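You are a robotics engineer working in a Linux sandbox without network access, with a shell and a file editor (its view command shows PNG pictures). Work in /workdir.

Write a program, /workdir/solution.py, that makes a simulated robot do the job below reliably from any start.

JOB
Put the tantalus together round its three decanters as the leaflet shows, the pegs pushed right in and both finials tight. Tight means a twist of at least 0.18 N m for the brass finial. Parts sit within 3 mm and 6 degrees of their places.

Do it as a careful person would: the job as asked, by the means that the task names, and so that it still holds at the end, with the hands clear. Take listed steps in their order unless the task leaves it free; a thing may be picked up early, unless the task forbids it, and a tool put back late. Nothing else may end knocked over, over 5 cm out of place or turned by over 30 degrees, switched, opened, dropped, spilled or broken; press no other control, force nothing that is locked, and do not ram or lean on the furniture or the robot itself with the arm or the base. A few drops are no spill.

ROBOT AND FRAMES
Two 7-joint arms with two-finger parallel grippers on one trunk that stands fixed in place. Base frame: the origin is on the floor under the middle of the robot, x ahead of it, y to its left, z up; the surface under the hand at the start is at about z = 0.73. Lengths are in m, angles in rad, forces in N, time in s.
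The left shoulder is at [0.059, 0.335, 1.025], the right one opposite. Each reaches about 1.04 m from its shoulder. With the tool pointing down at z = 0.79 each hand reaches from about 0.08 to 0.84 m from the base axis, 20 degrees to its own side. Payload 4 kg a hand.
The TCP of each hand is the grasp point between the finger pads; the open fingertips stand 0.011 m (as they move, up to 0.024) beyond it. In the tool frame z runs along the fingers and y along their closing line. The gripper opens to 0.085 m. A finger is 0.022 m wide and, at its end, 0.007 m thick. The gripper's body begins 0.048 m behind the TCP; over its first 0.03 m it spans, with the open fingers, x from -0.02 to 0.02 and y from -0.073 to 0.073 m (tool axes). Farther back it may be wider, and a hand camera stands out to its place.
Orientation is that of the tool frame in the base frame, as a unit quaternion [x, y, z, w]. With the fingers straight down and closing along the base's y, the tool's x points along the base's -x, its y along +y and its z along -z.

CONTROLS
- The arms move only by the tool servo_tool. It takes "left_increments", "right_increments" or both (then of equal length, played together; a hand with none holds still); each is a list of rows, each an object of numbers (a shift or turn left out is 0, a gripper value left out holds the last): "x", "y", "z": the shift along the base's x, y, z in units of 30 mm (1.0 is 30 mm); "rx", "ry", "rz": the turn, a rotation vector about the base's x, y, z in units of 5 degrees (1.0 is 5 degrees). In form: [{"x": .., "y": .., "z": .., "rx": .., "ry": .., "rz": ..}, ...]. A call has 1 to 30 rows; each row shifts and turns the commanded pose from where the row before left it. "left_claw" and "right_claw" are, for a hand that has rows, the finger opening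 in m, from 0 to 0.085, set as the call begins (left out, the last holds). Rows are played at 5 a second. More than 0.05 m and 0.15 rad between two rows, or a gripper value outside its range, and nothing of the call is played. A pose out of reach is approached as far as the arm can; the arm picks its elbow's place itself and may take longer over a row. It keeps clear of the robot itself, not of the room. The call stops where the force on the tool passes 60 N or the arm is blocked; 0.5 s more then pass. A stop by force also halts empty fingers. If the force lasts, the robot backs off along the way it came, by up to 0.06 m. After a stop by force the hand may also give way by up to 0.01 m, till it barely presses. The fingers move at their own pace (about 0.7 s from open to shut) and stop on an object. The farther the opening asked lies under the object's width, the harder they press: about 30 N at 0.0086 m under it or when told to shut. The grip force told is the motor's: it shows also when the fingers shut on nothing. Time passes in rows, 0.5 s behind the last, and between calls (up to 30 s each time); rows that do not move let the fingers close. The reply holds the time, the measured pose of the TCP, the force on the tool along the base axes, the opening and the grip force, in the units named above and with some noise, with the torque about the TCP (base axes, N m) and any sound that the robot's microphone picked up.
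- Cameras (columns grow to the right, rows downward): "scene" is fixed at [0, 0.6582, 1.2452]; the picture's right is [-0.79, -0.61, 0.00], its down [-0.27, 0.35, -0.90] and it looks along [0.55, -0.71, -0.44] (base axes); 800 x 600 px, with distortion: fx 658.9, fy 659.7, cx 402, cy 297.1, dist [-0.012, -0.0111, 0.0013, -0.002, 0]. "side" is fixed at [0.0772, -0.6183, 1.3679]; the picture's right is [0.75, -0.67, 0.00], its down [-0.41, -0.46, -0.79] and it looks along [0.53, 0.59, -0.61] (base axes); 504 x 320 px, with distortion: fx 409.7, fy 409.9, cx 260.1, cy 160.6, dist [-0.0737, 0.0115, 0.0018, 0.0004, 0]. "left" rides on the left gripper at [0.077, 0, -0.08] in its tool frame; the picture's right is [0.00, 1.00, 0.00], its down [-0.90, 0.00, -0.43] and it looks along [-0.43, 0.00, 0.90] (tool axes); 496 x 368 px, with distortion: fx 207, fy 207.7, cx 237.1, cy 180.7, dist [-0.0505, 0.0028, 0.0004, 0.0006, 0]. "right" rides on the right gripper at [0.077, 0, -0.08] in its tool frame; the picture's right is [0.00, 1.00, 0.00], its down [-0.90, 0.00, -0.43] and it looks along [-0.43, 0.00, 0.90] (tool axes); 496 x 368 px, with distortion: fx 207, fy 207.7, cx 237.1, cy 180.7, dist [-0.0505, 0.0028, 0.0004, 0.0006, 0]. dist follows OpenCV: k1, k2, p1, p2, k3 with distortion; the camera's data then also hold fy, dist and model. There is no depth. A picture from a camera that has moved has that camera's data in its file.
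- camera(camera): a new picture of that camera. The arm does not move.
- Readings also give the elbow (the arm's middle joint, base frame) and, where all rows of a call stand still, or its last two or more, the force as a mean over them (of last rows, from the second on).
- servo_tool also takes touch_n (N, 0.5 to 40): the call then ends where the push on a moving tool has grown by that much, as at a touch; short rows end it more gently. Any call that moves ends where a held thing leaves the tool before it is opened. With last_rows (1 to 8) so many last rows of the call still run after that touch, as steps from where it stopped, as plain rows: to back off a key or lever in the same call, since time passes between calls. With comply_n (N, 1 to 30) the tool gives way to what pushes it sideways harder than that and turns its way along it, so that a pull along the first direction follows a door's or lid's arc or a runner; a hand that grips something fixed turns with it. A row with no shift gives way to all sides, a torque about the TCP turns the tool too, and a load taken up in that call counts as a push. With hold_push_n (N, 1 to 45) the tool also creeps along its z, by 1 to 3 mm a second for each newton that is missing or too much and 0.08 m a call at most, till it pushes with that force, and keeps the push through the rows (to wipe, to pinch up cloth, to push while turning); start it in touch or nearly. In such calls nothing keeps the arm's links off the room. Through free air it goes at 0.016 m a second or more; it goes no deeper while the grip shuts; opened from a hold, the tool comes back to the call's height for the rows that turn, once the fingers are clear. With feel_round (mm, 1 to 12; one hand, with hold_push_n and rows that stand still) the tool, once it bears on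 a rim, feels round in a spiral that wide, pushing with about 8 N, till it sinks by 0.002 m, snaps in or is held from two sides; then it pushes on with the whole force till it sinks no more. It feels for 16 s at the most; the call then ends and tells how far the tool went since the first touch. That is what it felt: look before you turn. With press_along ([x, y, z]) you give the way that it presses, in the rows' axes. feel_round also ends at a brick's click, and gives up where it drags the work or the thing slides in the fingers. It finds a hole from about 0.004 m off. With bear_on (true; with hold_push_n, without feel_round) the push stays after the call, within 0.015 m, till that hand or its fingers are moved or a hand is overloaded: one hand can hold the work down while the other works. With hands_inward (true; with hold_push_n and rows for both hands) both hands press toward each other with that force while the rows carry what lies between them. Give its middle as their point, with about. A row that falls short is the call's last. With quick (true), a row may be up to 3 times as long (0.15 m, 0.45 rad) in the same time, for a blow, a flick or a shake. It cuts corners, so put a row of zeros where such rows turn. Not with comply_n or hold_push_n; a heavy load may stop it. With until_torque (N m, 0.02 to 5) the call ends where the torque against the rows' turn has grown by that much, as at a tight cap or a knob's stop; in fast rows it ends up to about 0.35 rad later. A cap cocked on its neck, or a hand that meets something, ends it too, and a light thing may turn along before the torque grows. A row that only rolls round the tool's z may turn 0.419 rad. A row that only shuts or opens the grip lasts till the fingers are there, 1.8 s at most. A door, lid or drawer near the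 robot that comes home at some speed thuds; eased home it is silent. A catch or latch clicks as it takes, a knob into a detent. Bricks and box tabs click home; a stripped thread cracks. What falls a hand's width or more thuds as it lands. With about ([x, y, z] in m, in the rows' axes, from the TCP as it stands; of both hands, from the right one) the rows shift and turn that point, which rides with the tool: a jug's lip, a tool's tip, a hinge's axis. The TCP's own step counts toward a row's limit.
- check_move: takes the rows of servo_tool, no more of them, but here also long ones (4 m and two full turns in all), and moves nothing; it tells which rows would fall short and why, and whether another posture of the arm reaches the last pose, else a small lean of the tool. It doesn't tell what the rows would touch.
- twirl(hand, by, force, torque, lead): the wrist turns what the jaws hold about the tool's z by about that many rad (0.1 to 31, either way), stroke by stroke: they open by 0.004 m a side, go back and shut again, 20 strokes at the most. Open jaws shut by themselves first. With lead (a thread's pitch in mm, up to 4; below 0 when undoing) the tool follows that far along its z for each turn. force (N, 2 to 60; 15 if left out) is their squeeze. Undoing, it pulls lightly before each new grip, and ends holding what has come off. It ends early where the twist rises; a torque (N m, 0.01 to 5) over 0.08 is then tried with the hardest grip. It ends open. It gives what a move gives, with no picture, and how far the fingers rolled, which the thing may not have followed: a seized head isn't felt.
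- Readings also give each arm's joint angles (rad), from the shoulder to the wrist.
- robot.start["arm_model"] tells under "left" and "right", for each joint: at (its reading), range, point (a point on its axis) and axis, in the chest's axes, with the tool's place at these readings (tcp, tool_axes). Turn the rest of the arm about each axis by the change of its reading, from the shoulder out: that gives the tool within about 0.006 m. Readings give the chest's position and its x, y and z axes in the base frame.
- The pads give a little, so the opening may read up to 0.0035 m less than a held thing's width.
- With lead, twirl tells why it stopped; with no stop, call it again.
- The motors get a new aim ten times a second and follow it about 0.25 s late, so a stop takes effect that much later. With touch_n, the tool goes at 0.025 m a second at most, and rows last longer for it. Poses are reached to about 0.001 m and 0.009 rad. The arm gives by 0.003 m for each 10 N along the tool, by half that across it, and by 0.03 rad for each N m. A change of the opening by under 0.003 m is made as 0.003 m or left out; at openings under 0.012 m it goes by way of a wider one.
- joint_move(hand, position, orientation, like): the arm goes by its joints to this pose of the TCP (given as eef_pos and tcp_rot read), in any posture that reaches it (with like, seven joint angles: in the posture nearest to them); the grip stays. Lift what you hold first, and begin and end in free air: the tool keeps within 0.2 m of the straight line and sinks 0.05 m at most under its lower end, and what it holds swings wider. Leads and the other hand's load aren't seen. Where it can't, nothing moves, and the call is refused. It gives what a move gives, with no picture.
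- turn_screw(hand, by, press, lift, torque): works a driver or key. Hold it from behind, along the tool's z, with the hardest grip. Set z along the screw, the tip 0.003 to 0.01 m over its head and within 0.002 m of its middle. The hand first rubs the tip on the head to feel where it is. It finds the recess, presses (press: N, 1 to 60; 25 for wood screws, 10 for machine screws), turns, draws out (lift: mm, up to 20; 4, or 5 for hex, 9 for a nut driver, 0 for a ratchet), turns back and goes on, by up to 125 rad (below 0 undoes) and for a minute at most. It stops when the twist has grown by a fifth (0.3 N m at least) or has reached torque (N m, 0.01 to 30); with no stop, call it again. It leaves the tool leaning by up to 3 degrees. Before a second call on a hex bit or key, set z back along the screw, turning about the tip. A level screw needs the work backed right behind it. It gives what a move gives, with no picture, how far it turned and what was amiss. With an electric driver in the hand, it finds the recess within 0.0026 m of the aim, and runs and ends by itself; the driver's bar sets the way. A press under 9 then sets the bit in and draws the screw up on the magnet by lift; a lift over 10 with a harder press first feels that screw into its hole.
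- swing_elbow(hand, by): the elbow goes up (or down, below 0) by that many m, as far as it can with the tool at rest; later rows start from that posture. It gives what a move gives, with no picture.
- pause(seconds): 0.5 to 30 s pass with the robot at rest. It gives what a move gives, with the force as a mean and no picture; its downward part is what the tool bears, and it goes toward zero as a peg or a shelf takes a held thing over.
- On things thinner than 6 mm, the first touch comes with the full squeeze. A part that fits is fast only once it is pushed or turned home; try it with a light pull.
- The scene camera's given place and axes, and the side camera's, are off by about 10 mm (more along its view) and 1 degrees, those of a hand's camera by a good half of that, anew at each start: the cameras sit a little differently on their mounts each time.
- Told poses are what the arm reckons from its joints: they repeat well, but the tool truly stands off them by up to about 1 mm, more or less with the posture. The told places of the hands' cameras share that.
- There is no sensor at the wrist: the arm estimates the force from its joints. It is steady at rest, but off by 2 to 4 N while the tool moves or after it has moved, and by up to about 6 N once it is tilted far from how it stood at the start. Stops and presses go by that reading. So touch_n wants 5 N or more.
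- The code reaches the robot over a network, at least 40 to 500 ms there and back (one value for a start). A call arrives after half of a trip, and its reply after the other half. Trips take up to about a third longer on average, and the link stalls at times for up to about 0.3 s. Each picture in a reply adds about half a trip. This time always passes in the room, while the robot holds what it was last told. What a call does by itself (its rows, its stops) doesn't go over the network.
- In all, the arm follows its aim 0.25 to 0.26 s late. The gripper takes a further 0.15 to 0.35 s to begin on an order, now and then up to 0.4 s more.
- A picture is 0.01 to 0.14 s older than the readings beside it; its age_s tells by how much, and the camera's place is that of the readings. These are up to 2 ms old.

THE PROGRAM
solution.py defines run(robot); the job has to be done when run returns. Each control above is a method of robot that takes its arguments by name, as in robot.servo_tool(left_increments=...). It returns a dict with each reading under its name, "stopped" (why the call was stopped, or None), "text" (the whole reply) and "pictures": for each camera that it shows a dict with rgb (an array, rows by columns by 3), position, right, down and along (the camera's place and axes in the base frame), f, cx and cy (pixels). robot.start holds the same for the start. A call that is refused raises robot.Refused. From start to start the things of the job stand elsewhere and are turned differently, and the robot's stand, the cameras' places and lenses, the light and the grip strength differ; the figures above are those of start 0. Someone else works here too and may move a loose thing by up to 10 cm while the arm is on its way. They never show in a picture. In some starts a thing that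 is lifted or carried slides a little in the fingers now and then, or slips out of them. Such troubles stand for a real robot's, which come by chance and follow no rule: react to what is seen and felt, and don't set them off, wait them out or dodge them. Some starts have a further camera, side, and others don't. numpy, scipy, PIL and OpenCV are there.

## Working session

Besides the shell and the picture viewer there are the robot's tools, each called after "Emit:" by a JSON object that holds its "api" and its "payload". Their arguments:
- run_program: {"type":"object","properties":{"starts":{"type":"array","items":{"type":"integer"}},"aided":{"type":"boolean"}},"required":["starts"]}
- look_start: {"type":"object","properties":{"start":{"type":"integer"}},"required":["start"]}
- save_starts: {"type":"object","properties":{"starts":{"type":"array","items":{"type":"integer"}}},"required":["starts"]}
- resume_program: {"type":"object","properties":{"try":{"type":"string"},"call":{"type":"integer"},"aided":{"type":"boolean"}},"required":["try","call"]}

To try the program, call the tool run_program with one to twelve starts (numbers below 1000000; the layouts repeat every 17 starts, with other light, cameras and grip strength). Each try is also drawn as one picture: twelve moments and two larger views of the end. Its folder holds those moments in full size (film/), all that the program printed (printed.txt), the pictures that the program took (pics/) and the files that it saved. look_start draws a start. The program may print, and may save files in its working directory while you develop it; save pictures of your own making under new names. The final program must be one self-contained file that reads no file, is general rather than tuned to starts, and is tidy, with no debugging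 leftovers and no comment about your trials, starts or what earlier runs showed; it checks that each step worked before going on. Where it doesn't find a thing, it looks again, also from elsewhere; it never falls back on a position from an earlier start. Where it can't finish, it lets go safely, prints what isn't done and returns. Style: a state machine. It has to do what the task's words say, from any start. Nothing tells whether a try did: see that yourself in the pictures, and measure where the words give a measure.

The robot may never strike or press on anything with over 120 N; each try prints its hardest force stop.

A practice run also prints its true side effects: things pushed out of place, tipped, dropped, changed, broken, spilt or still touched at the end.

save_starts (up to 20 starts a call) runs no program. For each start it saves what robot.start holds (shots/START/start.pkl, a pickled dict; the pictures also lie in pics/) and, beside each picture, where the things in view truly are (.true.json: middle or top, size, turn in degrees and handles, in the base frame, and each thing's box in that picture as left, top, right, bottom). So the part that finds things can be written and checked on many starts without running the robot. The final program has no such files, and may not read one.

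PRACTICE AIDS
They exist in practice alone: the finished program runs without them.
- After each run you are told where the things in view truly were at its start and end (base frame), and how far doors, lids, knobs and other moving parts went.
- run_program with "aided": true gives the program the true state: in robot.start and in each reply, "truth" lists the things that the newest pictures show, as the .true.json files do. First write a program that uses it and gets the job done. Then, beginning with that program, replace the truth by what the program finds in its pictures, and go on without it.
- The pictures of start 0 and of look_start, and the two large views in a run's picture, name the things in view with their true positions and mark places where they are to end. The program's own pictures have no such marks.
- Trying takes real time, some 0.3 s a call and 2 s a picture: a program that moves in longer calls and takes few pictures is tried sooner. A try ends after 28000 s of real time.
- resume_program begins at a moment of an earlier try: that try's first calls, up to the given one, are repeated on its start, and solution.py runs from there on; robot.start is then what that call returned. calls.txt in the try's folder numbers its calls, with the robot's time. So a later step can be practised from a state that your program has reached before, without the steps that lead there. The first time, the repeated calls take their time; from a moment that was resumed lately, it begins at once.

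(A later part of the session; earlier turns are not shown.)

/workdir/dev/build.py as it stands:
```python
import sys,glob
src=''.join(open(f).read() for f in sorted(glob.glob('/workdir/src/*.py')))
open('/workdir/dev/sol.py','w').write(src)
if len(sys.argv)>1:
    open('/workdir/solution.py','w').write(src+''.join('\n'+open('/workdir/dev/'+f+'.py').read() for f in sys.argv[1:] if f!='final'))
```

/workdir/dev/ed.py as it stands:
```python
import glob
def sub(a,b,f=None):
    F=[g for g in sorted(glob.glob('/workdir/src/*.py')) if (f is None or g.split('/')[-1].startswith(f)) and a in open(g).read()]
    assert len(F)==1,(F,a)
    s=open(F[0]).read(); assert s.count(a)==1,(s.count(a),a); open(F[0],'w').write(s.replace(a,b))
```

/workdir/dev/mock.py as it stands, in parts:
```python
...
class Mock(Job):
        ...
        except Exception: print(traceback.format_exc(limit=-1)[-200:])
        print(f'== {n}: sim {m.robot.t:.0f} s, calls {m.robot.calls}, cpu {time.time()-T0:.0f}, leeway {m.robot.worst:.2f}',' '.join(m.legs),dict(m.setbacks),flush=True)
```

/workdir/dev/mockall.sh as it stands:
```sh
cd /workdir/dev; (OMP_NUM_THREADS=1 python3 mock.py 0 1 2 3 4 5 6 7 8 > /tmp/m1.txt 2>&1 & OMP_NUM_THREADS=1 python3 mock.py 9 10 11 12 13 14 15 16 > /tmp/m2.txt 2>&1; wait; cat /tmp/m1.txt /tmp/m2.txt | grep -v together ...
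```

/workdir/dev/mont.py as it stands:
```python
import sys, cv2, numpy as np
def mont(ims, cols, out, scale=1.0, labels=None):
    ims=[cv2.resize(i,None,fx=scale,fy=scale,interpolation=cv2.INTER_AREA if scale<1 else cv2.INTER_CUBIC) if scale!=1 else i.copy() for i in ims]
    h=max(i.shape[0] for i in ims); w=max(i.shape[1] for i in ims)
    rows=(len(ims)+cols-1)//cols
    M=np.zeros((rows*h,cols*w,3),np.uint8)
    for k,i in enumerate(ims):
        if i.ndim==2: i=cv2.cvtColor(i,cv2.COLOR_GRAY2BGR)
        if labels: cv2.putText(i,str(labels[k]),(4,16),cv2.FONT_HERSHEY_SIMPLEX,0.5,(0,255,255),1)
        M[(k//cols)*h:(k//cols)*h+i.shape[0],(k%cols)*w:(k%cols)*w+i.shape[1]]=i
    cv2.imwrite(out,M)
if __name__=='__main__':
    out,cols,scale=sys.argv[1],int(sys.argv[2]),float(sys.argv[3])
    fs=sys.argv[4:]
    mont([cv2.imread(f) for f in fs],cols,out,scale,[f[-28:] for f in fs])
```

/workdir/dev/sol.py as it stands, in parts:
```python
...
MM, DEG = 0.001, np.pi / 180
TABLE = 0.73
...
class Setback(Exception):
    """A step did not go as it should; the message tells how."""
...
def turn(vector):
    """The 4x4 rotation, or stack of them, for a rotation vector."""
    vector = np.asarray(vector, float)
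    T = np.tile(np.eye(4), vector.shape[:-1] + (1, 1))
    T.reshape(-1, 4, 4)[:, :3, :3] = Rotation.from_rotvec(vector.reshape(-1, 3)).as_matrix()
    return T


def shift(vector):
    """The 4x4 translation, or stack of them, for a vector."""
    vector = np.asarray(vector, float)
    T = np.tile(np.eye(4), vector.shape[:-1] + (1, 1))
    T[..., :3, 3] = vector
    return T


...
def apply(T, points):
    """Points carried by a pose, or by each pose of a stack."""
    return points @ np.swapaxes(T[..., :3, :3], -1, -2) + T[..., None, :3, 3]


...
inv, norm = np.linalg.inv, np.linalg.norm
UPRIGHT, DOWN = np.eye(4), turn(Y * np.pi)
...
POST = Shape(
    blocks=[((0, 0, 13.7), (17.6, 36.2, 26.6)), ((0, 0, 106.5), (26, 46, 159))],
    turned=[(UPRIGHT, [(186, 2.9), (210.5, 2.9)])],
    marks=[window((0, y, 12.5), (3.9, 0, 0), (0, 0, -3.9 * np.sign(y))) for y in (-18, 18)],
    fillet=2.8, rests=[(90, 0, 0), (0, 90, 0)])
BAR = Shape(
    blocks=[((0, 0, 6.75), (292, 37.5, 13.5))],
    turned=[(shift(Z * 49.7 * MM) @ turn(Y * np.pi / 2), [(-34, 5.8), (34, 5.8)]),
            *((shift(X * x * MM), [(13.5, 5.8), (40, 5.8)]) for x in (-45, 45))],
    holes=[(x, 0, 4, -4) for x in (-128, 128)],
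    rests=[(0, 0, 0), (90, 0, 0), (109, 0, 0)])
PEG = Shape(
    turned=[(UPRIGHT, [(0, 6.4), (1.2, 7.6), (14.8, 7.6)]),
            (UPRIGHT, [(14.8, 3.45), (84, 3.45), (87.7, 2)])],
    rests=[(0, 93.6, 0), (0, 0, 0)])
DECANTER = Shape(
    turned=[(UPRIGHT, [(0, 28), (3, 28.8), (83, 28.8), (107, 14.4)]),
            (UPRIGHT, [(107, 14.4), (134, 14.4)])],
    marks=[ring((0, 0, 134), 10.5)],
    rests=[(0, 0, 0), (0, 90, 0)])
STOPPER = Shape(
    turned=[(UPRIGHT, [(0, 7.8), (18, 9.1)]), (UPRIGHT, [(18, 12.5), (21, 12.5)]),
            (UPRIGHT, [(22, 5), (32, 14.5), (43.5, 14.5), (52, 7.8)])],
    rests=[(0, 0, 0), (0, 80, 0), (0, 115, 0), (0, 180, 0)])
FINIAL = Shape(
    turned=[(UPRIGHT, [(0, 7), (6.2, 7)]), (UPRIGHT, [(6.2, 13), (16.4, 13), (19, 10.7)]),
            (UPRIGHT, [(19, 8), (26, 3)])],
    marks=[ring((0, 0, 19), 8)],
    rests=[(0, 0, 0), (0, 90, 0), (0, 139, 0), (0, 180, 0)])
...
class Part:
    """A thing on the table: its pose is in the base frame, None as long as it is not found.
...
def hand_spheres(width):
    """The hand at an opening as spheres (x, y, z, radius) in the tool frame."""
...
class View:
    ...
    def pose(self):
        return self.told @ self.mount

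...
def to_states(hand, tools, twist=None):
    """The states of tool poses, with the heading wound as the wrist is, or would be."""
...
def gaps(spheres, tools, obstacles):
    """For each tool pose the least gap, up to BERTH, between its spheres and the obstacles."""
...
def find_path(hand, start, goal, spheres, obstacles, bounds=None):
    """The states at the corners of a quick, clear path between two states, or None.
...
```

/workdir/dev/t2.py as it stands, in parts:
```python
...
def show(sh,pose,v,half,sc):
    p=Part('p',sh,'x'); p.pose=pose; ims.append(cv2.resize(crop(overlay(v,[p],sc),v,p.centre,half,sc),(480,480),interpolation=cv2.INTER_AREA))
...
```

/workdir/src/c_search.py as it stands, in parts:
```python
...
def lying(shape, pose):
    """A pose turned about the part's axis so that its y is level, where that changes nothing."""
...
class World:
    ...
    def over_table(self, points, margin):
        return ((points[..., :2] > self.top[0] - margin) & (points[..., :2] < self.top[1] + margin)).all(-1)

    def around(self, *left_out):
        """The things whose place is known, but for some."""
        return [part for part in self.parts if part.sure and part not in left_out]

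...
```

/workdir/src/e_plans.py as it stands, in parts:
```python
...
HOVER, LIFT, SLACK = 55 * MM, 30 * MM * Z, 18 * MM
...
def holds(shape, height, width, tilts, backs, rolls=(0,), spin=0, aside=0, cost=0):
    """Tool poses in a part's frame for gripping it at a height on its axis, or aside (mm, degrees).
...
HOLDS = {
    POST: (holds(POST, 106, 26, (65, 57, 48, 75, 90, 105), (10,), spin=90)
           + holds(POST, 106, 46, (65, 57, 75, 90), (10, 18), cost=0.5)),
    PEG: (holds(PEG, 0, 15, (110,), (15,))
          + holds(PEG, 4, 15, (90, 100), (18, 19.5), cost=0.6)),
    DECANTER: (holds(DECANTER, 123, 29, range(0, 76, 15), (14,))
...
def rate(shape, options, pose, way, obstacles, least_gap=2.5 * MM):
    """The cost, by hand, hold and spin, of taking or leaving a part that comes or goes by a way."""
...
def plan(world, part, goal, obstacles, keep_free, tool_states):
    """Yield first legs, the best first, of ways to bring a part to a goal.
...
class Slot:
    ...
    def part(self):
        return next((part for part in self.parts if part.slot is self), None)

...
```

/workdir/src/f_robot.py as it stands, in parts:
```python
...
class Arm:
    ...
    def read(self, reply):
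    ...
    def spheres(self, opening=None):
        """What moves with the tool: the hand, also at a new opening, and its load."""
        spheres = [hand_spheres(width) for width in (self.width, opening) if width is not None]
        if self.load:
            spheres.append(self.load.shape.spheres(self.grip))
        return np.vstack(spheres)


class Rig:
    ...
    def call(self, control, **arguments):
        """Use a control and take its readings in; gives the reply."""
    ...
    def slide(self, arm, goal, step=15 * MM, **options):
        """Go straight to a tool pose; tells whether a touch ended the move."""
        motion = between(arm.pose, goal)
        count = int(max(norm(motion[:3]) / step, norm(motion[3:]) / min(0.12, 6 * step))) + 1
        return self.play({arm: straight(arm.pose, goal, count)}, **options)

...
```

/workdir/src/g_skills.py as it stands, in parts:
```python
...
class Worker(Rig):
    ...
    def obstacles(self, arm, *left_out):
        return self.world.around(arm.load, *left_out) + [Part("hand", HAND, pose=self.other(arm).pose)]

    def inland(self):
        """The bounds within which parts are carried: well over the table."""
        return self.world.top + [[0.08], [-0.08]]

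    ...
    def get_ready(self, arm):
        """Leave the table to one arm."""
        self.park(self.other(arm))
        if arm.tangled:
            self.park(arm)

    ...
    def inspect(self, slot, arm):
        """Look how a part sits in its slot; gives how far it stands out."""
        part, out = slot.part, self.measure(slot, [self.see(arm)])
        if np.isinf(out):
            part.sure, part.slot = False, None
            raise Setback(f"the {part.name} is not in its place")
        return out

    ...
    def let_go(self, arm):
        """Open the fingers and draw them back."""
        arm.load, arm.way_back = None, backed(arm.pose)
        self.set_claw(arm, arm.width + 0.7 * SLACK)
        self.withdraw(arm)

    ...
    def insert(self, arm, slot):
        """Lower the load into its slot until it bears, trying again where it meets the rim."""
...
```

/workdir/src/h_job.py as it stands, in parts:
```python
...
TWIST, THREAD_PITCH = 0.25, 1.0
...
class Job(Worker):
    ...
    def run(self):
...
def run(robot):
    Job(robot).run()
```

```bash
cd /workdir/dev; cat > /tmp/e3.py <<'EOF'
import sys; sys.path.insert(0,'/workdir/dev')
from ed import sub
sub('''        for _ in range(5):
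            stopped = self.call("twirl", hand=arm.hand, by=12.0, torque=TWIST, lead=THREAD_PITCH)["stopped"]
            if stopped:
                break
        slot.out = max(0, slot.out + arm.pose[2, 3] - tool[2, 3])
        self.let_go(arm)
        slot.done = self.inspect(slot, arm) < 5 * MM and "torque asked" in (stopped or "")
''','''        tight = any(self.screw_down(arm, slot, 12.0) for _ in range(5))
        self.let_go(arm)
        slot.done = self.inspect(slot, arm) < 4.5 * MM and tight
''')
sub('''                self.call("twirl", hand=arm.hand, by=4.0, torque=TWIST, lead=THREAD_PITCH)
''','''                self.screw_down(arm, slot, 4.0)
''')
sub('''    def tighten(self, slot):''','''    def screw_down(self, arm, slot, by):
        """Twirl the finial between the fingers by an angle; tells whether it got tight."""
        reply = self.call("twirl", hand=arm.hand, by=by, torque=TWIST, lead=THREAD_PITCH / MM)
        slot.out = max(0, slot.out - THREAD_PITCH * reply.get("fingers rolled", 0) / (2 * np.pi))
        if reply["stopped"] and "torque asked" not in reply["stopped"]:
            raise Setback(reply["stopped"])
        return bool(reply["stopped"])

    def tighten(self, slot):''')
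sub("TWIST, THREAD_PITCH = 0.25, 1.0","TWIST, THREAD_PITCH = 0.25, 1 * MM")
sub("holds(FINIAL, 11.3, 26, range(0, 91, 15), (15.7, 18, 20))","holds(FINIAL, 11.3, 26, range(0, 136, 15), (15.7, 18, 20))")
EOF
python3 /tmp/e3.py; python3 build.py; cat t32.py; cat t17.py; cat t27.py | head -30; OMP_NUM_THREADS=1 python3 t10.py 14 7 | cut -c1-100
```

```text
from t17 import *
import itertools
mock.T0=time.time(); m=Mock(int(sys.argv[1]),False)
class Stop(Exception): pass
_b=Mock.bring; last=[]
def bring(s,part,goal=None,waiting=()):
    try: return _b(s,part,goal,waiting)
    except Setback as e: print(e); last[:]=[part,goal,waiting]; part.sure=True; part.snags-=1; raise Stop
Mock.bring=bring
try: m.run()
except Stop: pass
w=m.world; show(m); part,goal,waiting=last
np.set_printoptions(precision=2)
H=HOLDS[part.shape]
a=rate(part.shape,H,part.pose,LIFT,w.around(part),1.5*MM).min(-1); print(part.centre,[p.name for p in waiting]); print(a)
print(rate(part.shape,H,part.pose,LIFT,[],1.5*MM).min(-1))
if goal: print(rate(part.shape,H,goal.pose,goal.way,w.around(part)).min(-1))
for leg in itertools.islice(plan(w,part,goal,w.around(part),m.keep_free,[a.state for a in m.arms.values()]),6):
    arm=m.arms[leg.hand]; m.get_ready(arm); way=goal.way if leg.stop is None else LIFT
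    take, leave = (to_states(arm.hand, tool) for tool in (leg.take, leg.leave))
    hover, lifted, before = (state + np.r_[by, 0, 0, 0] for state, by in ((take, -HOVER * leg.take[:3, 2]), (take, LIFT), (leave, way)))
    laden = np.vstack([hand_spheres(leg.width), part.shape.spheres(inv(part.pose) @ leg.take)])
    there = find_path(arm.hand, arm.state, hover, arm.spheres(leg.width + SLACK), m.obstacles(arm))
    on=find_path(arm.hand, lifted, before, laden, m.obstacles(arm, part), m.inland())
    on2=find_path(arm.hand, lifted, before, laden, m.obstacles(arm, part))
    print(leg.hand,leg.hold,leg.stop is None,(lifted/MD).round(),(before/MD).round(),there is not None,on is not None,on2 is not None)
    for s in (lifted,before): print('   ',{p.name:round(float(gaps(laden,to_poses(s),[p])),4) for p in m.obstacles(arm,part) if gaps(laden,to_poses(s),[p])<0.019},leeway(arm.hand,s))
from mock import *
import mock
def show(m,f='/workdir/view/a.png',extra=()):
    w=m.world; im=drawmap(w.around()+[Part('k',WORK_ROOM,'paper',k.pose) for k in m.keep_free],extra=extra)
    for u in px(FLOOR[::2,::2][w.table[::2,::2]>0]).astype(int):
        if 0<=u[0]<im.shape[1] and 0<=u[1]<im.shape[0] and im[u[1],u[0]].min()>200: im[u[1],u[0]]=(120,230,120)
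    cv2.imwrite(f,cv2.resize(im,None,fx=1.2,fy=1.2))
def why(hand,T,sp,obs,ways=()):
    B=np.array([T,backed(T),*(shift(v)@T for v in ways)])
    return (to_states(hand,T)/MD).round(),np.array(posture(hand,T)),leeway(hand,to_states(hand,B)).round(2),{p.name:float(gaps(sp,B,[p]).min().round(3)) for p in obs if gaps(sp,B,[p]).min()<0.01},headroom(sp,T).round(4)
if __name__=='__main__':
  mock.T0=time.time(); m=Mock(15,True)
  m.make_room(); m.make_room(); m.posts(); show(m)
  w=m.world
  slot=m.open_slots('posts')[0]; home=slot.place(w.plinth.pose); part=[p for p in w.posts if not p.slot][0]
  for h,o in enumerate(HOLDS[POST][:10]):
    for k,s in enumerate(POST.spins):
        T=home@s@o.pose
        if T[0,2]>0: print(h,k,*why('right',T,hand_spheres(o.width+SLACK),w.around(part),[LIFT]))
from rv import *
run=sys.argv[1]; R=records(run); ims=[]
for a in sys.argv[2:]:
    n,name=a.split(':'); r=find(R,int(n),name); w,p,V=restore(r); near,far=r['extra']
    p.pose=r['prior']; close=w.refit(p,p.pose,V,3,near); wide=w.refit(p,w.refit(p,p.pose,V,16,far)[0],V,3,far)
    for pose,q in (close,wide):
        t=Trace(V[-1],p.shape,pose,w.around(p),3)
        print(a,round(q,2),len(t.local),(between(p.pose,pose)/np.repeat((MM,DEG),3)).round(1))
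        ims.append(shot(dict(r,pose=pose,quality=q),sc=2,full=True)[::1,150:-150])
tile(ims,2)
14 plinth 0.95 [ 0.4  0.5 -0.1] 0.3 t 22.6
    plinth [ 0.3  0.2 -0.1] 0.3 0.85
    leaflet [ 3.8 -2.3  0. ] 0.6 0.66
    rack [ 1.1 -0.2  0. ] 0.1 0.59
    peg rest [0.4 0.3 0. ] 0.4 0.4
    bar [ 0.2 -0.5  0. ] 0.3 0.59
    post [-1.4  0.5  0. ] 0.0 0.89
    post [-0.9  0.4  0. ] 0.2 0.75
    green decanter [1.4 0.1 0. ] 0.0 0.8
    red decanter [ 0.5  0.3 -0. ] 0.0 0.71
    blue decanter [1.3 0.8 0. ] 0.0 0.79
    green stopper [0.1 0.  0. ] 0.0 0.77
    red stopper [-0.2 -0.   0. ] 0.0 0.74
    blue stopper [0.5 0.  0. ] 0.0 0.81
    peg [0.5 0.4 1.1] 0.0 0.87
    peg [0.2 0.2 0.6] 0.1 0.8
    finial [-1.3  0.3  0. ] 0.0 0.81
    finial [-0.8  0.4  0. ] 0.0 0.81
7 plinth 0.87 [ 0.4 -0.7 -0.1] 0.5 t 19.0
    plinth [ 0.3 -0.2 -0.1] 0.6 0.89
    leaflet [ 4.2 -2.2  0. ] 0.1 0.78
    rack [-0.6 -0.2  0. ] 0.1 0.63
    peg rest [-0.2 -0.9  0. ] 0.1 0.44
    bar [ 1.3 -0.2  0. ] 0.1 0.82
    post [ 0.2 -1.5  0. ] 0.3 0.82
    post [ 0.5 -1.9  0. ] 0.6 0.88
    green decanter [0.4 0.6 0. ] 0.0 0.66
    red decanter [-0.2 -0.5  0. ] 0.0 0.78
    blue decanter [ 0.1 -0.   0. ] 0.0 0.71
    green stopper [-0.6  0.   0. ] 0.0 0.82
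    red stopper [-0.6 -0.1  0. ] 0.0 0.74
    blue stopper [-0.8  0.2  0. ] 0.0 0.82
    peg [ 0.2 -0.4  0.5] 0.5 0.77
    peg [ 0.6 -0.6  0.6] 0.4 0.71
    finial [ 0.5 -1.7  0. ] 0.0 0.69
    finial [4.  1.1 0. ] 0.0 0.61
plinth [0.85, 0.89] 0.87
leaflet [0.66, 0.78] 0.72
rack [0.59, 0.63] 0.61
rest [0.4, 0.44] 0.42000000000000004
bar [0.59, 0.82] 0.705
post [0.75, 0.82, 0.88, 0.89] 0.85
decanter [0.66, 0.71, 0.71, 0.78] 0.745
stopper [0.74, 0.74, 0.77, 0.81] 0.79
peg [0.71, 0.77, 0.8, 0.87] 0.785
finial [0.61, 0.69, 0.81, 0.81] 0.75
```

```bash
cd /workdir/dev; cat > drop.py <<'EOF'
from t17 import *
class Drop(Mock):
    def __init__(s,n,seed,verbose=False):
        super().__init__(n,verbose); s.rng=np.random.default_rng(seed); s.kind=[POST,PEG,DECANTER,STOPPER,BAR,FINIAL][seed%6]; s.skip=s.rng.integers(2); s.dropped=None
    def take(s,arm,part,leg):
        super().take(arm,part,leg)
        if part.shape is s.kind and not s.dropped:
            s.skip-=1
            if s.skip>=0 and s.kind is not BAR: return
            w=s.world
            for _ in range(500):
                k=s.rng.integers(len(part.shape.rests)); u=s.rng.uniform(0,1)**2
                xy=leg.take[:2,3]*(1-u)+leg.leave[:2,3]*u+s.rng.normal(0,0.05,2)
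                pose=shift([*xy,TABLE])@turn(Z*s.rng.uniform(0,7))@part.shape.rests[k]
                if w.over_table(apply(pose,part.shape.skin),-0.005).all() and gaps(part.shape.spheres(),pose,w.around(part))>1*MM and all(gaps(o.shape.spheres(),o.pose,[Part('',part.shape,pose=pose)])>MM for o in w.around(part)): break
            else: return
            s.slide(arm,shift(Z*0.12)@arm.pose)
            arm.load=None; part.pose=lying(part.shape,pose); s.dropped=part; s.info=f'{part.name} rest {k} at {(xy*1000).round()}'; s.legs.append('DROP')
            s.snap=[(p.pose,p.slot) for p in w.parts]
            raise Setback('dropped')
    def insert(s,arm,slot):
        super().insert(arm,slot)
        if s.dropped and s.dropped.slot and s.kind is not BAR: raise Done
    def feed(s,arm,stay,slot):
        super().feed(arm,stay,slot)
        if s.dropped and s.dropped.slot: raise Done
class Done(Exception): pass
if __name__=='__main__':
    import io,contextlib
    for seed in range(*map(int,sys.argv[1:4])):
        n=seed*7%17; mock.T0=T0=time.time(); m=Drop(n,seed); out=io.StringIO(); ok=False
        try:
            with contextlib.redirect_stdout(out): m.run()
            ok='together' in out.getvalue()
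        except Done: ok=True
        except Exception: print(traceback.format_exc(limit=-1)[-200:])
        after=m.legs[m.legs.index('DROP')+1:][:8] if 'DROP' in m.legs else ''
        print('ok  ' if ok else 'FAIL',seed,n,getattr(m,'info',''),f'cpu {time.time()-T0:.0f}',' '.join(after),sum(m.setbacks.values())-1,'' if ok else out.getvalue().split('\n')[1],flush=True)
EOF
bash mockall.sh | cut -c1-200
```

```text
== 0: sim 934 s, calls 222, cpu 26, leeway 0.01 barR* posR posR* posR stoR* stoR* pegL pegL decL decL decL stoR stoR stoL barR finL finR {}
== 1: sim 1000 s, calls 235, cpu 35, leeway 0.03 barR* posR posR stoR* finR* pegL stoL* pegL decL decL decL stoR stoR stoL barR finR* finL finR {}
== 2: sim 981 s, calls 234, cpu 30, leeway -0.08 barR* posR posR* posL decR* pegL stoR* finR* pegL decR decL decR stoR stoR stoR barR finR* finR finR {}
== 3: sim 960 s, calls 223, cpu 23, leeway 0.09 barR* posR posR* posL decR* pegR pegL decR decL decL stoR stoL stoL barR finR finL* finR {}
== 4: sim 979 s, calls 229, cpu 19, leeway -0.01 barR* posR posR* posR pegL finR* pegL decL decL decL stoL stoR stoL barR finL* finL finR {}
== 5: sim 947 s, calls 221, cpu 17, leeway 0.03 barR* posR* posR posR stoR* stoR* pegL pegL decL decL decL stoR stoR stoR barR finL finR {}
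== 6: sim 960 s, calls 225, cpu 21, leeway 0.11 barR* posR posR* posR stoR* pegL pegL decL decL decR stoR stoR stoR barR finR* finL finR {}
== 7: sim 874 s, calls 203, cpu 16, leeway -0.36 barR* posR posR* posR pegL pegL decL decL decL stoR stoR stoR barR finL finR {}
== 8: sim 939 s, calls 220, cpu 17, leeway 0.06 barR* posR posR* posR stoR* stoL* pegL pegL decL decL decL stoR stoR stoR barR finL finR {}
== 9: sim 953 s, calls 223, cpu 18, leeway -0.09 barR* posR posR* posL stoR* stoR* pegR pegL decL decL decL stoL stoR stoR barR finL finR {}
== 10: sim 948 s, calls 220, cpu 14, leeway -0.26 barR* posR posR* posR stoR* pegR stoR* pegL decL decL decL stoR stoL stoR barR finL finR {}
== 11: sim 921 s, calls 212, cpu 17, leeway -0.01 barR* posR posR* posR pegL finR* pegL decL decL decR stoR stoR stoL barR finR finR {}
== 12: sim 993 s, calls 238, cpu 17, leeway 0.01 barR* posR posR* posL decR* stoR* pegL finL* pegL decR decL decL stoL stoL stoR barR finL finR* finR {}
== 13: sim 952 s, calls 224, cpu 23, leeway 0.01 barR* posR posR* posR stoR* pegR stoR* pegL decL decL decL stoR stoL stoR barR finL finR {}
== 14: sim 1012 s, calls 237, cpu 22, leeway -0.32 barR* posR posR* posR stoR* decL* stoR* pegR finR* pegL decL decL decL stoL stoR stoR barR finL finR {}
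== 15: sim 964 s, calls 228, cpu 21, leeway -0.29 barR* posR posR* posR decR* pegL finR* finR* pegL decR decL decR stoR stoR stoR barR finR finR {}
== 16: sim 924 s, calls 215, cpu 25, leeway 0.02 barR* posR posR* posR stoR* pegL pegL decL decL decR stoR stoL stoL barR finL finR {}
```

```bash
cd /workdir/dev; (OMP_NUM_THREADS=1 timeout 570 python3 drop.py 0 30 > /tmp/d1.txt 2>&1 & OMP_NUM_THREADS=1 timeout 570 python3 drop.py 30 60 > /tmp/d2.txt 2>&1; wait; cat /tmp/d1.txt /tmp/d2.txt | cut -c1-170)
```

```text
ok   0 0 post rest 1 at [ 622. -313.] cpu 8 posR 0 
FAIL 1 7 peg rest 1 at [477. -39.] cpu 14 pegL 10 pegs: the hands don't get at the peg
ok   2 14 blue decanter rest 0 at [572. 350.] cpu 15 decL 0 
FAIL 3 4 red stopper rest 1 at [ 562. -132.] cpu 16  10 stoppers: the hands don't get at the red stopper
ok   4 11 bar rest 2 at [737. -76.] cpu 16 barR* posR posR* posR pegL finR* pegL decL 0 
FAIL 5 1 finial rest 3 at [561.  12.] cpu 34 finR* finL 10 finials: the hands don't get at the finial
ok   6 8 post rest 1 at [ 537. -229.] cpu 3 posR 0 
FAIL 7 15 peg rest 1 at [ 456. -291.] cpu 12  10 pegs: the hands don't get at the peg
ok   8 5 green decanter rest 0 at [742. 159.] cpu 14 decR 0 
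ok   9 12 red stopper rest 3 at [333.  -8.] cpu 15 pegR finL* pegL decR decL decL stoL stoL 0 
ok   10 2 bar rest 0 at [ 728. -402.] cpu 27 barR* posR posR* posL decR* pegL stoR* finR* 0 
ok   11 9 finial rest 0 at [472. -85.] cpu 16 finL 0 
ok   12 16 post rest 0 at [ 758. -461.] cpu 4 posR* posR 0 
FAIL 13 6 peg rest 1 at [ 513. -165.] cpu 11  10 pegs: the hands don't get at the peg
ok   14 13 red decanter rest 0 at [647. 206.] cpu 10 decL 0 
ok   15 3 blue stopper rest 2 at [454. -60.] cpu 18 stoL* stoL 0 
ok   16 10 bar rest 0 at [ 628. -474.] cpu 15 posR posR* posR stoR* pegR stoR* pegL decL 0 
ok   17 0 finial rest 3 at [ 314. -152.] cpu 30 finL* finR* finR 0 
ok   18 7 post rest 0 at [ 662. -323.] cpu 8 posR* posR 0 
FAIL 19 14 peg rest 0 at [ 481. -115.] cpu 22  10 pegs: the hands don't get at the peg
ok   20 4 blue decanter rest 0 at [767. 223.] cpu 10 decL 0 
ok   21 11 red stopper rest 3 at [429. -52.] cpu 15 stoL* stoR 0 
ok   22 1 bar rest 0 at [ 749. -411.] cpu 36 posR posR stoR* finR* pegL stoL* pegL decL 0 
ok   23 8 finial rest 2 at [ 520. -202.] cpu 19 finR* finR* finL finR* finR 0 
ok   24 15 post rest 0 at [ 666. -410.] cpu 4 posR 0 
FAIL 25 5 peg rest 0 at [ 496. -108.] cpu 15  10 pegs: the hands don't get at the peg
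ok   26 12 red decanter rest 0 at [ 482. -267.] cpu 14 decR 0 
ok   27 2 green stopper rest 2 at [ 517. -325.] cpu 30 finR* pegL decR decL decR stoR stoR* stoR 0 
ok   28 9 bar rest 2 at [ 513. -485.] cpu 20 posR posR* posL stoR* stoR* pegR pegL decL 0 
ok   29 16 finial rest 0 at [ 467. -313.] cpu 25 finR 0 
ok   30 6 post rest 1 at [ 685. -286.] cpu 3 posR 0 
FAIL 31 13 peg rest 1 at [467. -37.] cpu 14  10 pegs: the hands don't get at the peg
ok   32 3 red decanter rest 0 at [ 430. -228.] cpu 6 decR 0 
ok   33 10 green stopper rest 1 at [ 533. -292.] cpu 12 pegL decL decL decL stoR 0 
ok   34 0 bar rest 2 at [ 533. -483.] cpu 26 posR posR* posR stoR* stoR* pegL pegL decL 0 
ok   35 7 finial rest 3 at [ 377. -122.] cpu 17 finL* finR* finL 0 
ok   36 14 post rest 0 at [ 555. -184.] cpu 4 posR 0 
FAIL 37 4 peg rest 1 at [465. 105.] cpu 12  10 pegs: the hands don't get at the peg
ok   38 11 red decanter rest 0 at [623. 167.] cpu 7 decL 0 
ok   39 1 green stopper rest 2 at [ 524. -134.] cpu 32 pegL decL decL decL stoR stoL 0 
ok   40 8 bar rest 0 at [ 761. -106.] cpu 18 barR* posR posR* posR stoR* stoL* pegL pegL 0 
ok   41 15 finial rest 3 at [ 629. -344.] cpu 21 pegL decR decL decR stoR stoR stoR barR 0 
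ok   42 5 post rest 1 at [ 712. -282.] cpu 3 posR 0 
FAIL 43 12 peg rest 1 at [ 257. -184.] cpu 15  10 pegs: the hands don't get at the peg
ok   44 2 red decanter rest 0 at [ 554. -539.] cpu 9 decR 0 
ok   45 9 red stopper rest 1 at [ 659. -200.] cpu 16 pegR pegL decL decL decL stoL stoR stoR 0 
FAIL 46 16 bar rest 2 at [779.  15.] cpu 9  10 make_room: the hands don't get at the bar
ok   47 6 finial rest 1 at [ 514. -296.] cpu 26 finL* finL 0 
ok   48 13 post rest 1 at [ 728. -204.] cpu 5 posR 0 
FAIL 49 3 peg rest 1 at [342.  19.] cpu 15 pegR 10 pegs: the hands don't get at the peg
ok   50 10 blue decanter rest 0 at [692. 295.] cpu 18 decL 0 
ok   51 0 blue stopper rest 3 at [390.  85.] cpu 22 stoR* stoR* pegL pegL decL decL decL stoR 0 
ok   52 7 bar rest 2 at [ 629. -576.] cpu 18 posR posR* posR pegL pegL decL decL decL 0 
ok   53 14 finial rest 2 at [ 473. -180.] cpu 23 finR* finL* finL 0 
ok   54 4 post rest 1 at [ 600. -198.] cpu 3 posR 0 
FAIL 55 11 peg rest 1 at [ 528. -110.] cpu 11  10 pegs: the hands don't get at the peg
ok   56 1 red decanter rest 0 at [ 506. -155.] cpu 10 decR 0 
ok   57 8 red stopper rest 2 at [511.  10.] cpu 18 stoR* stoR* pegL pegL decL decL decL stoR 0 
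ok   58 15 bar rest 0 at [ 634. -332.] cpu 25 barR* posR posR* posR decR* pegL finR* finR* 0 
FAIL 59 5 finial rest 2 at [ 698. -265.] cpu 20  10 finials: the hands don't get at the finial
```

```bash
cd /workdir/dev; cat > t44.py <<'EOF'
from drop import *
import itertools
seed=int(sys.argv[1]); mock.T0=time.time(); m=Drop(seed*7%17,seed,'v' in sys.argv)
class Stop(Exception): pass
_b=Mock.bring; last=[]
def bring(s,part,goal=None,waiting=()):
    try: return _b(s,part,goal,waiting)
    except Setback as e:
        if 'dropped' in str(e): raise
        print(e); last[:]=[part,goal,waiting]; part.sure=True; part.snags-=1; raise Stop
Mock.bring=bring
try: m.run()
except Stop: pass
w=m.world; show(m); part,goal,waiting=last
np.set_printoptions(precision=2)
H=HOLDS[part.shape]
print(part.centre,part.pose[:3,2],[p.name for p in waiting],goal and goal.hands)
a=rate(part.shape,H,part.pose,LIFT,w.around(part),1.5*MM).min(-1); b=rate(part.shape,H,part.pose,LIFT,[],1.5*MM).min(-1)
c=rate(part.shape,H,goal.pose,goal.way,w.around(part)).min(-1) if goal else a
for h,o in enumerate(H):
    if np.isfinite(np.r_[a[:,h],b[:,h],c[:,h]]).any() or len(H)<12: print(h,(Rotation.from_matrix((o.pose@DOWN)[:3,:3]).as_rotvec()/DEG).round(),'take',a[:,h],'free',b[:,h],'goal',c[:,h])
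for leg in itertools.islice(plan(w,part,goal,w.around(part),m.keep_free,[a.state for a in m.arms.values()]),4):
    arm=m.arms[leg.hand]; m.get_ready(arm); way=goal.way if leg.stop is None else LIFT
    take, leave = (to_states(arm.hand, tool) for tool in (leg.take, leg.leave))
    hover, lifted, before = (state + np.r_[by, 0, 0, 0] for state, by in ((take, -HOVER * leg.take[:3, 2]), (take, LIFT), (leave, way)))
    laden = np.vstack([hand_spheres(leg.width), part.shape.spheres(inv(part.pose) @ leg.take)])
    there = find_path(arm.hand, arm.state, hover, arm.spheres(leg.width + SLACK), m.obstacles(arm))
    on=find_path(arm.hand, lifted, before, laden, m.obstacles(arm, part), m.inland())
    print(leg.hand,leg.hold,leg.stop is None,(lifted/MD).round(),(before/MD).round(),there is not None,on is not None)
EOF
OMP_NUM_THREADS=1 python3 t44.py 19
```

```text
pegs: dropped
the hands don't get at the peg
[ 0.48 -0.11  0.74] [-0.57  0.82 -0.06] [] None
0 [  -0. -110.   -0.] take [inf inf] free [inf inf] goal [inf inf]
1 [  0. 110.   0.] take [inf inf] free [inf inf] goal [inf inf]
2 [  -0. -100.   -0.] take [inf inf] free [0.54 0.  ] goal [inf inf]
3 [  -0. -100.   -0.] take [inf inf] free [0.55 0.  ] goal [inf inf]
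4 [ 0. 90.  0.] take [inf inf] free [ inf 0.07] goal [inf inf]
5 [ 0. 90.  0.] take [inf inf] free [ inf 0.06] goal [inf inf]
6 [  0. 100.   0.] take [inf inf] free [inf  0.] goal [inf inf]
7 [  0. 100.   0.] take [inf inf] free [inf  0.] goal [inf inf]
8 [ -0. -90.  -0.] take [inf inf] free [0.   0.07] goal [inf inf]
9 [ -0. -90.  -0.] take [inf inf] free [0.   0.06] goal [inf inf]
```

View /workdir/view/a.png

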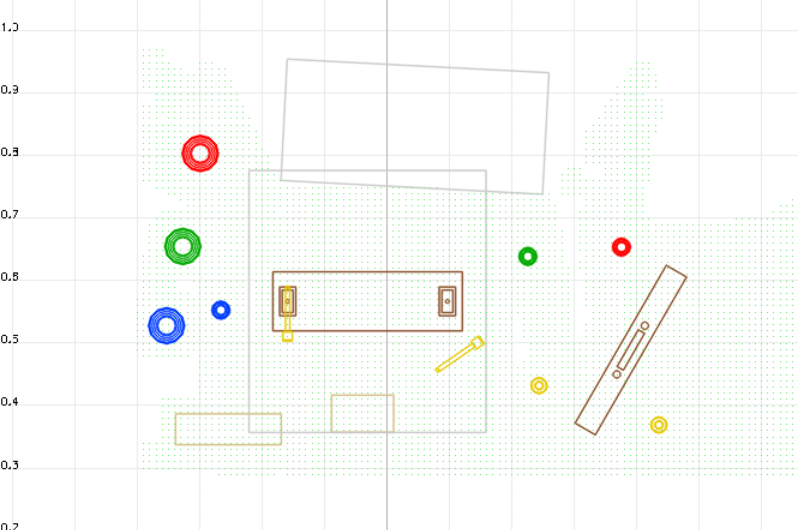

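```bash
cd /workdir/dev; for s in 3 5 46 59; do (OMP_NUM_THREADS=1 python3 - $s > /tmp/o$s.txt <<'EOF'
import sys,t17
_s=t17.show; t17.show=lambda m:_s(m,f'/tmp/map{sys.argv[1]}.png')
exec(open('t44.py').read())
EOF
) & done; wait; for s in 3 5 46 59; do echo == $s; head -3 /tmp/o$s.txt; grep -c "take \[inf inf\]" /tmp/o$s.txt; grep take /tmp/o$s.txt | grep -v "take \[inf inf\]" | head -5; grep -E "^(left|right)" /tmp/o$s.txt; done; python3 -c "
import cv2,numpy as np
I=[cv2.resize(cv2.imread(f'/tmp/map{s}.png'),None,fx=0.75,fy=0.75,interpolation=cv2.INTER_AREA) for s in (3,5,46,59)]
cv2.imwrite('/workdir/view/a.png',np.vstack([np.hstack(I[:2]),np.hstack(I[2:])]))"; grep -h -A30 " take " /workdir/runs/021_start{2,14}/log.txt | grep -E " take |-> w" | cut -c1-50 | paste - - | head -24
```

```text
== 3
stoppers: dropped
the hands don't get at the red stopper
[ 0.56 -0.13  0.74] [0.69 0.7  0.17] [] ('left', 'right')
43
== 5
0
== 46
make_room: dropped
the hands don't get at the bar
[0.78 0.02 0.74] [ 0.93  0.18 -0.33] [] None
0
== 59
finials: dropped
the hands don't get at the finial
[ 0.7  -0.27  0.74] [ 0.17  0.63 -0.75] [] ('left', 'right')
53
  75    122   take bar right [ 698. -116.  790.   	  88    140    -> w 11.5 F [-0.5  1.  -3.2]
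 102    159   take post right [ 517. -356.  761.  	 117    180    -> w 25.9 F [-0.4  2.2 -6. ]
 144    219   take post right [ 528. -460.  763.  	 159    239    -> w 25.9 F [-0.8  1.5 -3.5]
 171    256   take post left [686. -98. 761.  -0. 	 187    279    -> w 25.9 F [ 1.3 -0.6 -0.6]
 227    341   take red decanter right [507.  79. 8	 242    362    -> w 28.9 F [-1.2  1.6 -5.1]
 257    384   take peg left [ 387. -136.  761.   1	 273    405    -> w 15.9 F [ 0.7 -0.9  0.1]
 339    508   take green stopper right [ 452. -254	 353    528    -> w 27.8 F [-1.1  1.  -2.9]
 367    546   take finial right [ 398. -262.  756.	 379    564    -> w 25.9 F [-2.   3.3 -2.2]
 395    588   take peg left [ 386. -188.  762.    	 407    605    -> w 15.2 F [ 1.  -1.1 -1.2]
 491    730   take red decanter right [ 418. -466.	 506    749    -> w 28.9 F [-1.7  0.3 -6.2]
 525    774   take blue decanter left [658. 132. 8	 539    792    -> w 28.9 F [ 0.8 -0.5 -2. ]
 565    832   take green decanter right [813. 111.	 580    866    -> w 29.2 F [-0.7 -4.1 -6. ]
 596    888   take red stopper right [395. -78. 77	 608    904    -> w 28.9 F [-0.1 -0.2 -4. ]
 665    991   take blue stopper right [595.  51. 7	 680   1015    -> w 29.6 F [-1.7  0.6 -2.3]
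 736   1100   take green stopper right [ 610. -420	 751   1120    -> w 29.2 F [-2.2 -1.1 -3. ]
 815   1218   take bar right [ 623. -574.  789.   	 852   1271   take bar right [ 565. -621.  790.   
 861   1283    -> w 11.5 F [-1.7 -1.4 -4. ]	 893   1320   take finial right [565. 121. 757.   
 906   1338    -> w 25.2 F [-1.2 -0.3 -4.7]	 957   1576   take finial right [ 362. -398.  756.
 972   1598    -> w 25.9 F [-0.3  0.4 -4.3]	 986   1614   take finial right [ 625. -375.  757.
 997   1629    -> w 25.5 F [-2.4  0.3 -3.5]	  80    143   take bar right [661. 102. 789.  15. 
  91    161    -> w 11.7 F [-0.3 -0.1 -4.3]	 105    181   take post right [ 278. -105.  763.  
 203    321   take post right [ 533. -162.  762.  	 214    338    -> w 26.0 F [ 1.9  0.5 -3.1]
 248    380   take post right [ 619. -244.  763.  	 264    405    -> w 26.0 F [ 0.6  1.  -3.5]
 279    425   take post right [ 451. -491.  760.  	 294    444    -> w 26.0 F [ 2.2 -0.1 -2.9]Traceback (most recent call last):
  File "<stdin>", line 1, in <module>
  File "/workdir/dev/t17.py", line 1, in <module>
    from mock import *
  File "/workdir/dev/mock.py", line 1, in <module>
    from t15 import *
  File "/workdir/dev/t15.py", line 1, in <module>
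    from maps import *
  File "/workdir/dev/maps.py", line 1, in <module>
    from util import *
  File "/workdir/dev/util.py", line 6, in <module>
    np.set_printoptions(suppress=True,precision=2,linewidth=200)
    ^^
NameError: name 'np' is not defined
[ WARN:0@0.022] global loadsave.cpp:275 findDecoder imread_('/tmp/map5.png'): can't open/read file: check file path/integrity
Traceback (most recent call last):
  File "<string>", line 3, in <module>
    I=[cv2.resize(cv2.imread(f'/tmp/map{s}.png'),None,fx=0.75,fy=0.75,interpolation=cv2.INTER_AREA) for s in (3,5,46,59)]
       ~~~~~~~~~~^^^^^^^^^^^^^^^^^^^^^^^^^^^^^^^^^^^^^^^^^^^^^^^^^^^^^^^^^^^^^^^^^^^^^^^^^^^^^^^^^^
cv2.error: OpenCV(4.12.0) /io/opencv/modules/imgproc/src/resize.cpp:4208: error: (-215:Assertion failed) !ssize.empty() in function 'resize'
```

View /workdir/view/a.png

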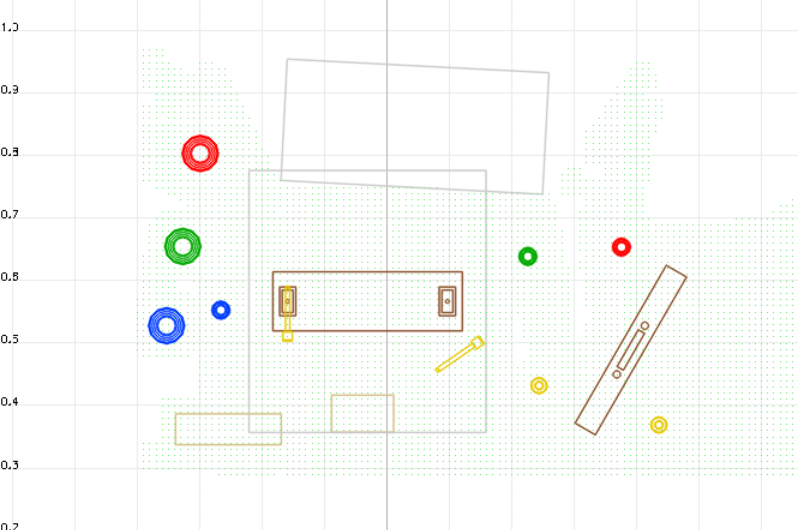

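```bash
cd /workdir/dev; head -5 util.py; sed -i "s|^open('/workdir/dev/sol.py','w').write(src)|if open('/workdir/dev/sol.py').read()!=src: open('/workdir/dev/sol.py','w').write(src)|" build.py; sed -i "s|w=m.world; show(m); part|w=m.world; show(m,f'/tmp/map{seed}.png'); part|" t44.py
cat > why.sh <<'EOF'
cd /workdir/dev; echo $@ | tr ' ' '\n' | xargs -P2 -I{} sh -c 'OMP_NUM_THREADS=1 python3 t44.py {} > /tmp/o{}.txt 2>&1'
for s in $@; do echo == $s $(sed -n 2,3p /tmp/o$s.txt); grep take /tmp/o$s.txt | grep -v "take \[inf inf\]" | head -3; grep -E "^(left|right)" /tmp/o$s.txt | head -2; done
python3 - $@ <<'PY'
import cv2,numpy as np,sys
I=[cv2.resize(cv2.imread(f'/tmp/map{s}.png'),None,fx=0.75,fy=0.75,interpolation=cv2.INTER_AREA) for s in sys.argv[1:]]; I+=[0*I[0]]*(len(I)%2)
cv2.imwrite('/workdir/view/a.png',np.vstack([np.hstack(I[k:k+2]) for k in range(0,len(I),2)]))
PY
EOF
bash why.sh 3 5 46 59
```

```text
import sys,os,pickle,json,glob,time
sys.path.insert(0,'/workdir/dev')
os.system('python3 /workdir/dev/build.py')
from sol import *
from mont import mont
== 3 the hands don't get at the red stopper [ 0.56 -0.13 0.74] [0.69 0.7 0.17] [] ('left', 'right')
== 5 the hands don't get at the finial [0.56 0.01 0.74] [ 0. 0. -1.] [] ('left', 'right')
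== 46 the hands don't get at the bar [0.78 0.02 0.74] [ 0.93 0.18 -0.33] [] None
== 59 the hands don't get at the finial [ 0.7 -0.27 0.74] [ 0.17 0.63 -0.75] [] ('left', 'right')
```

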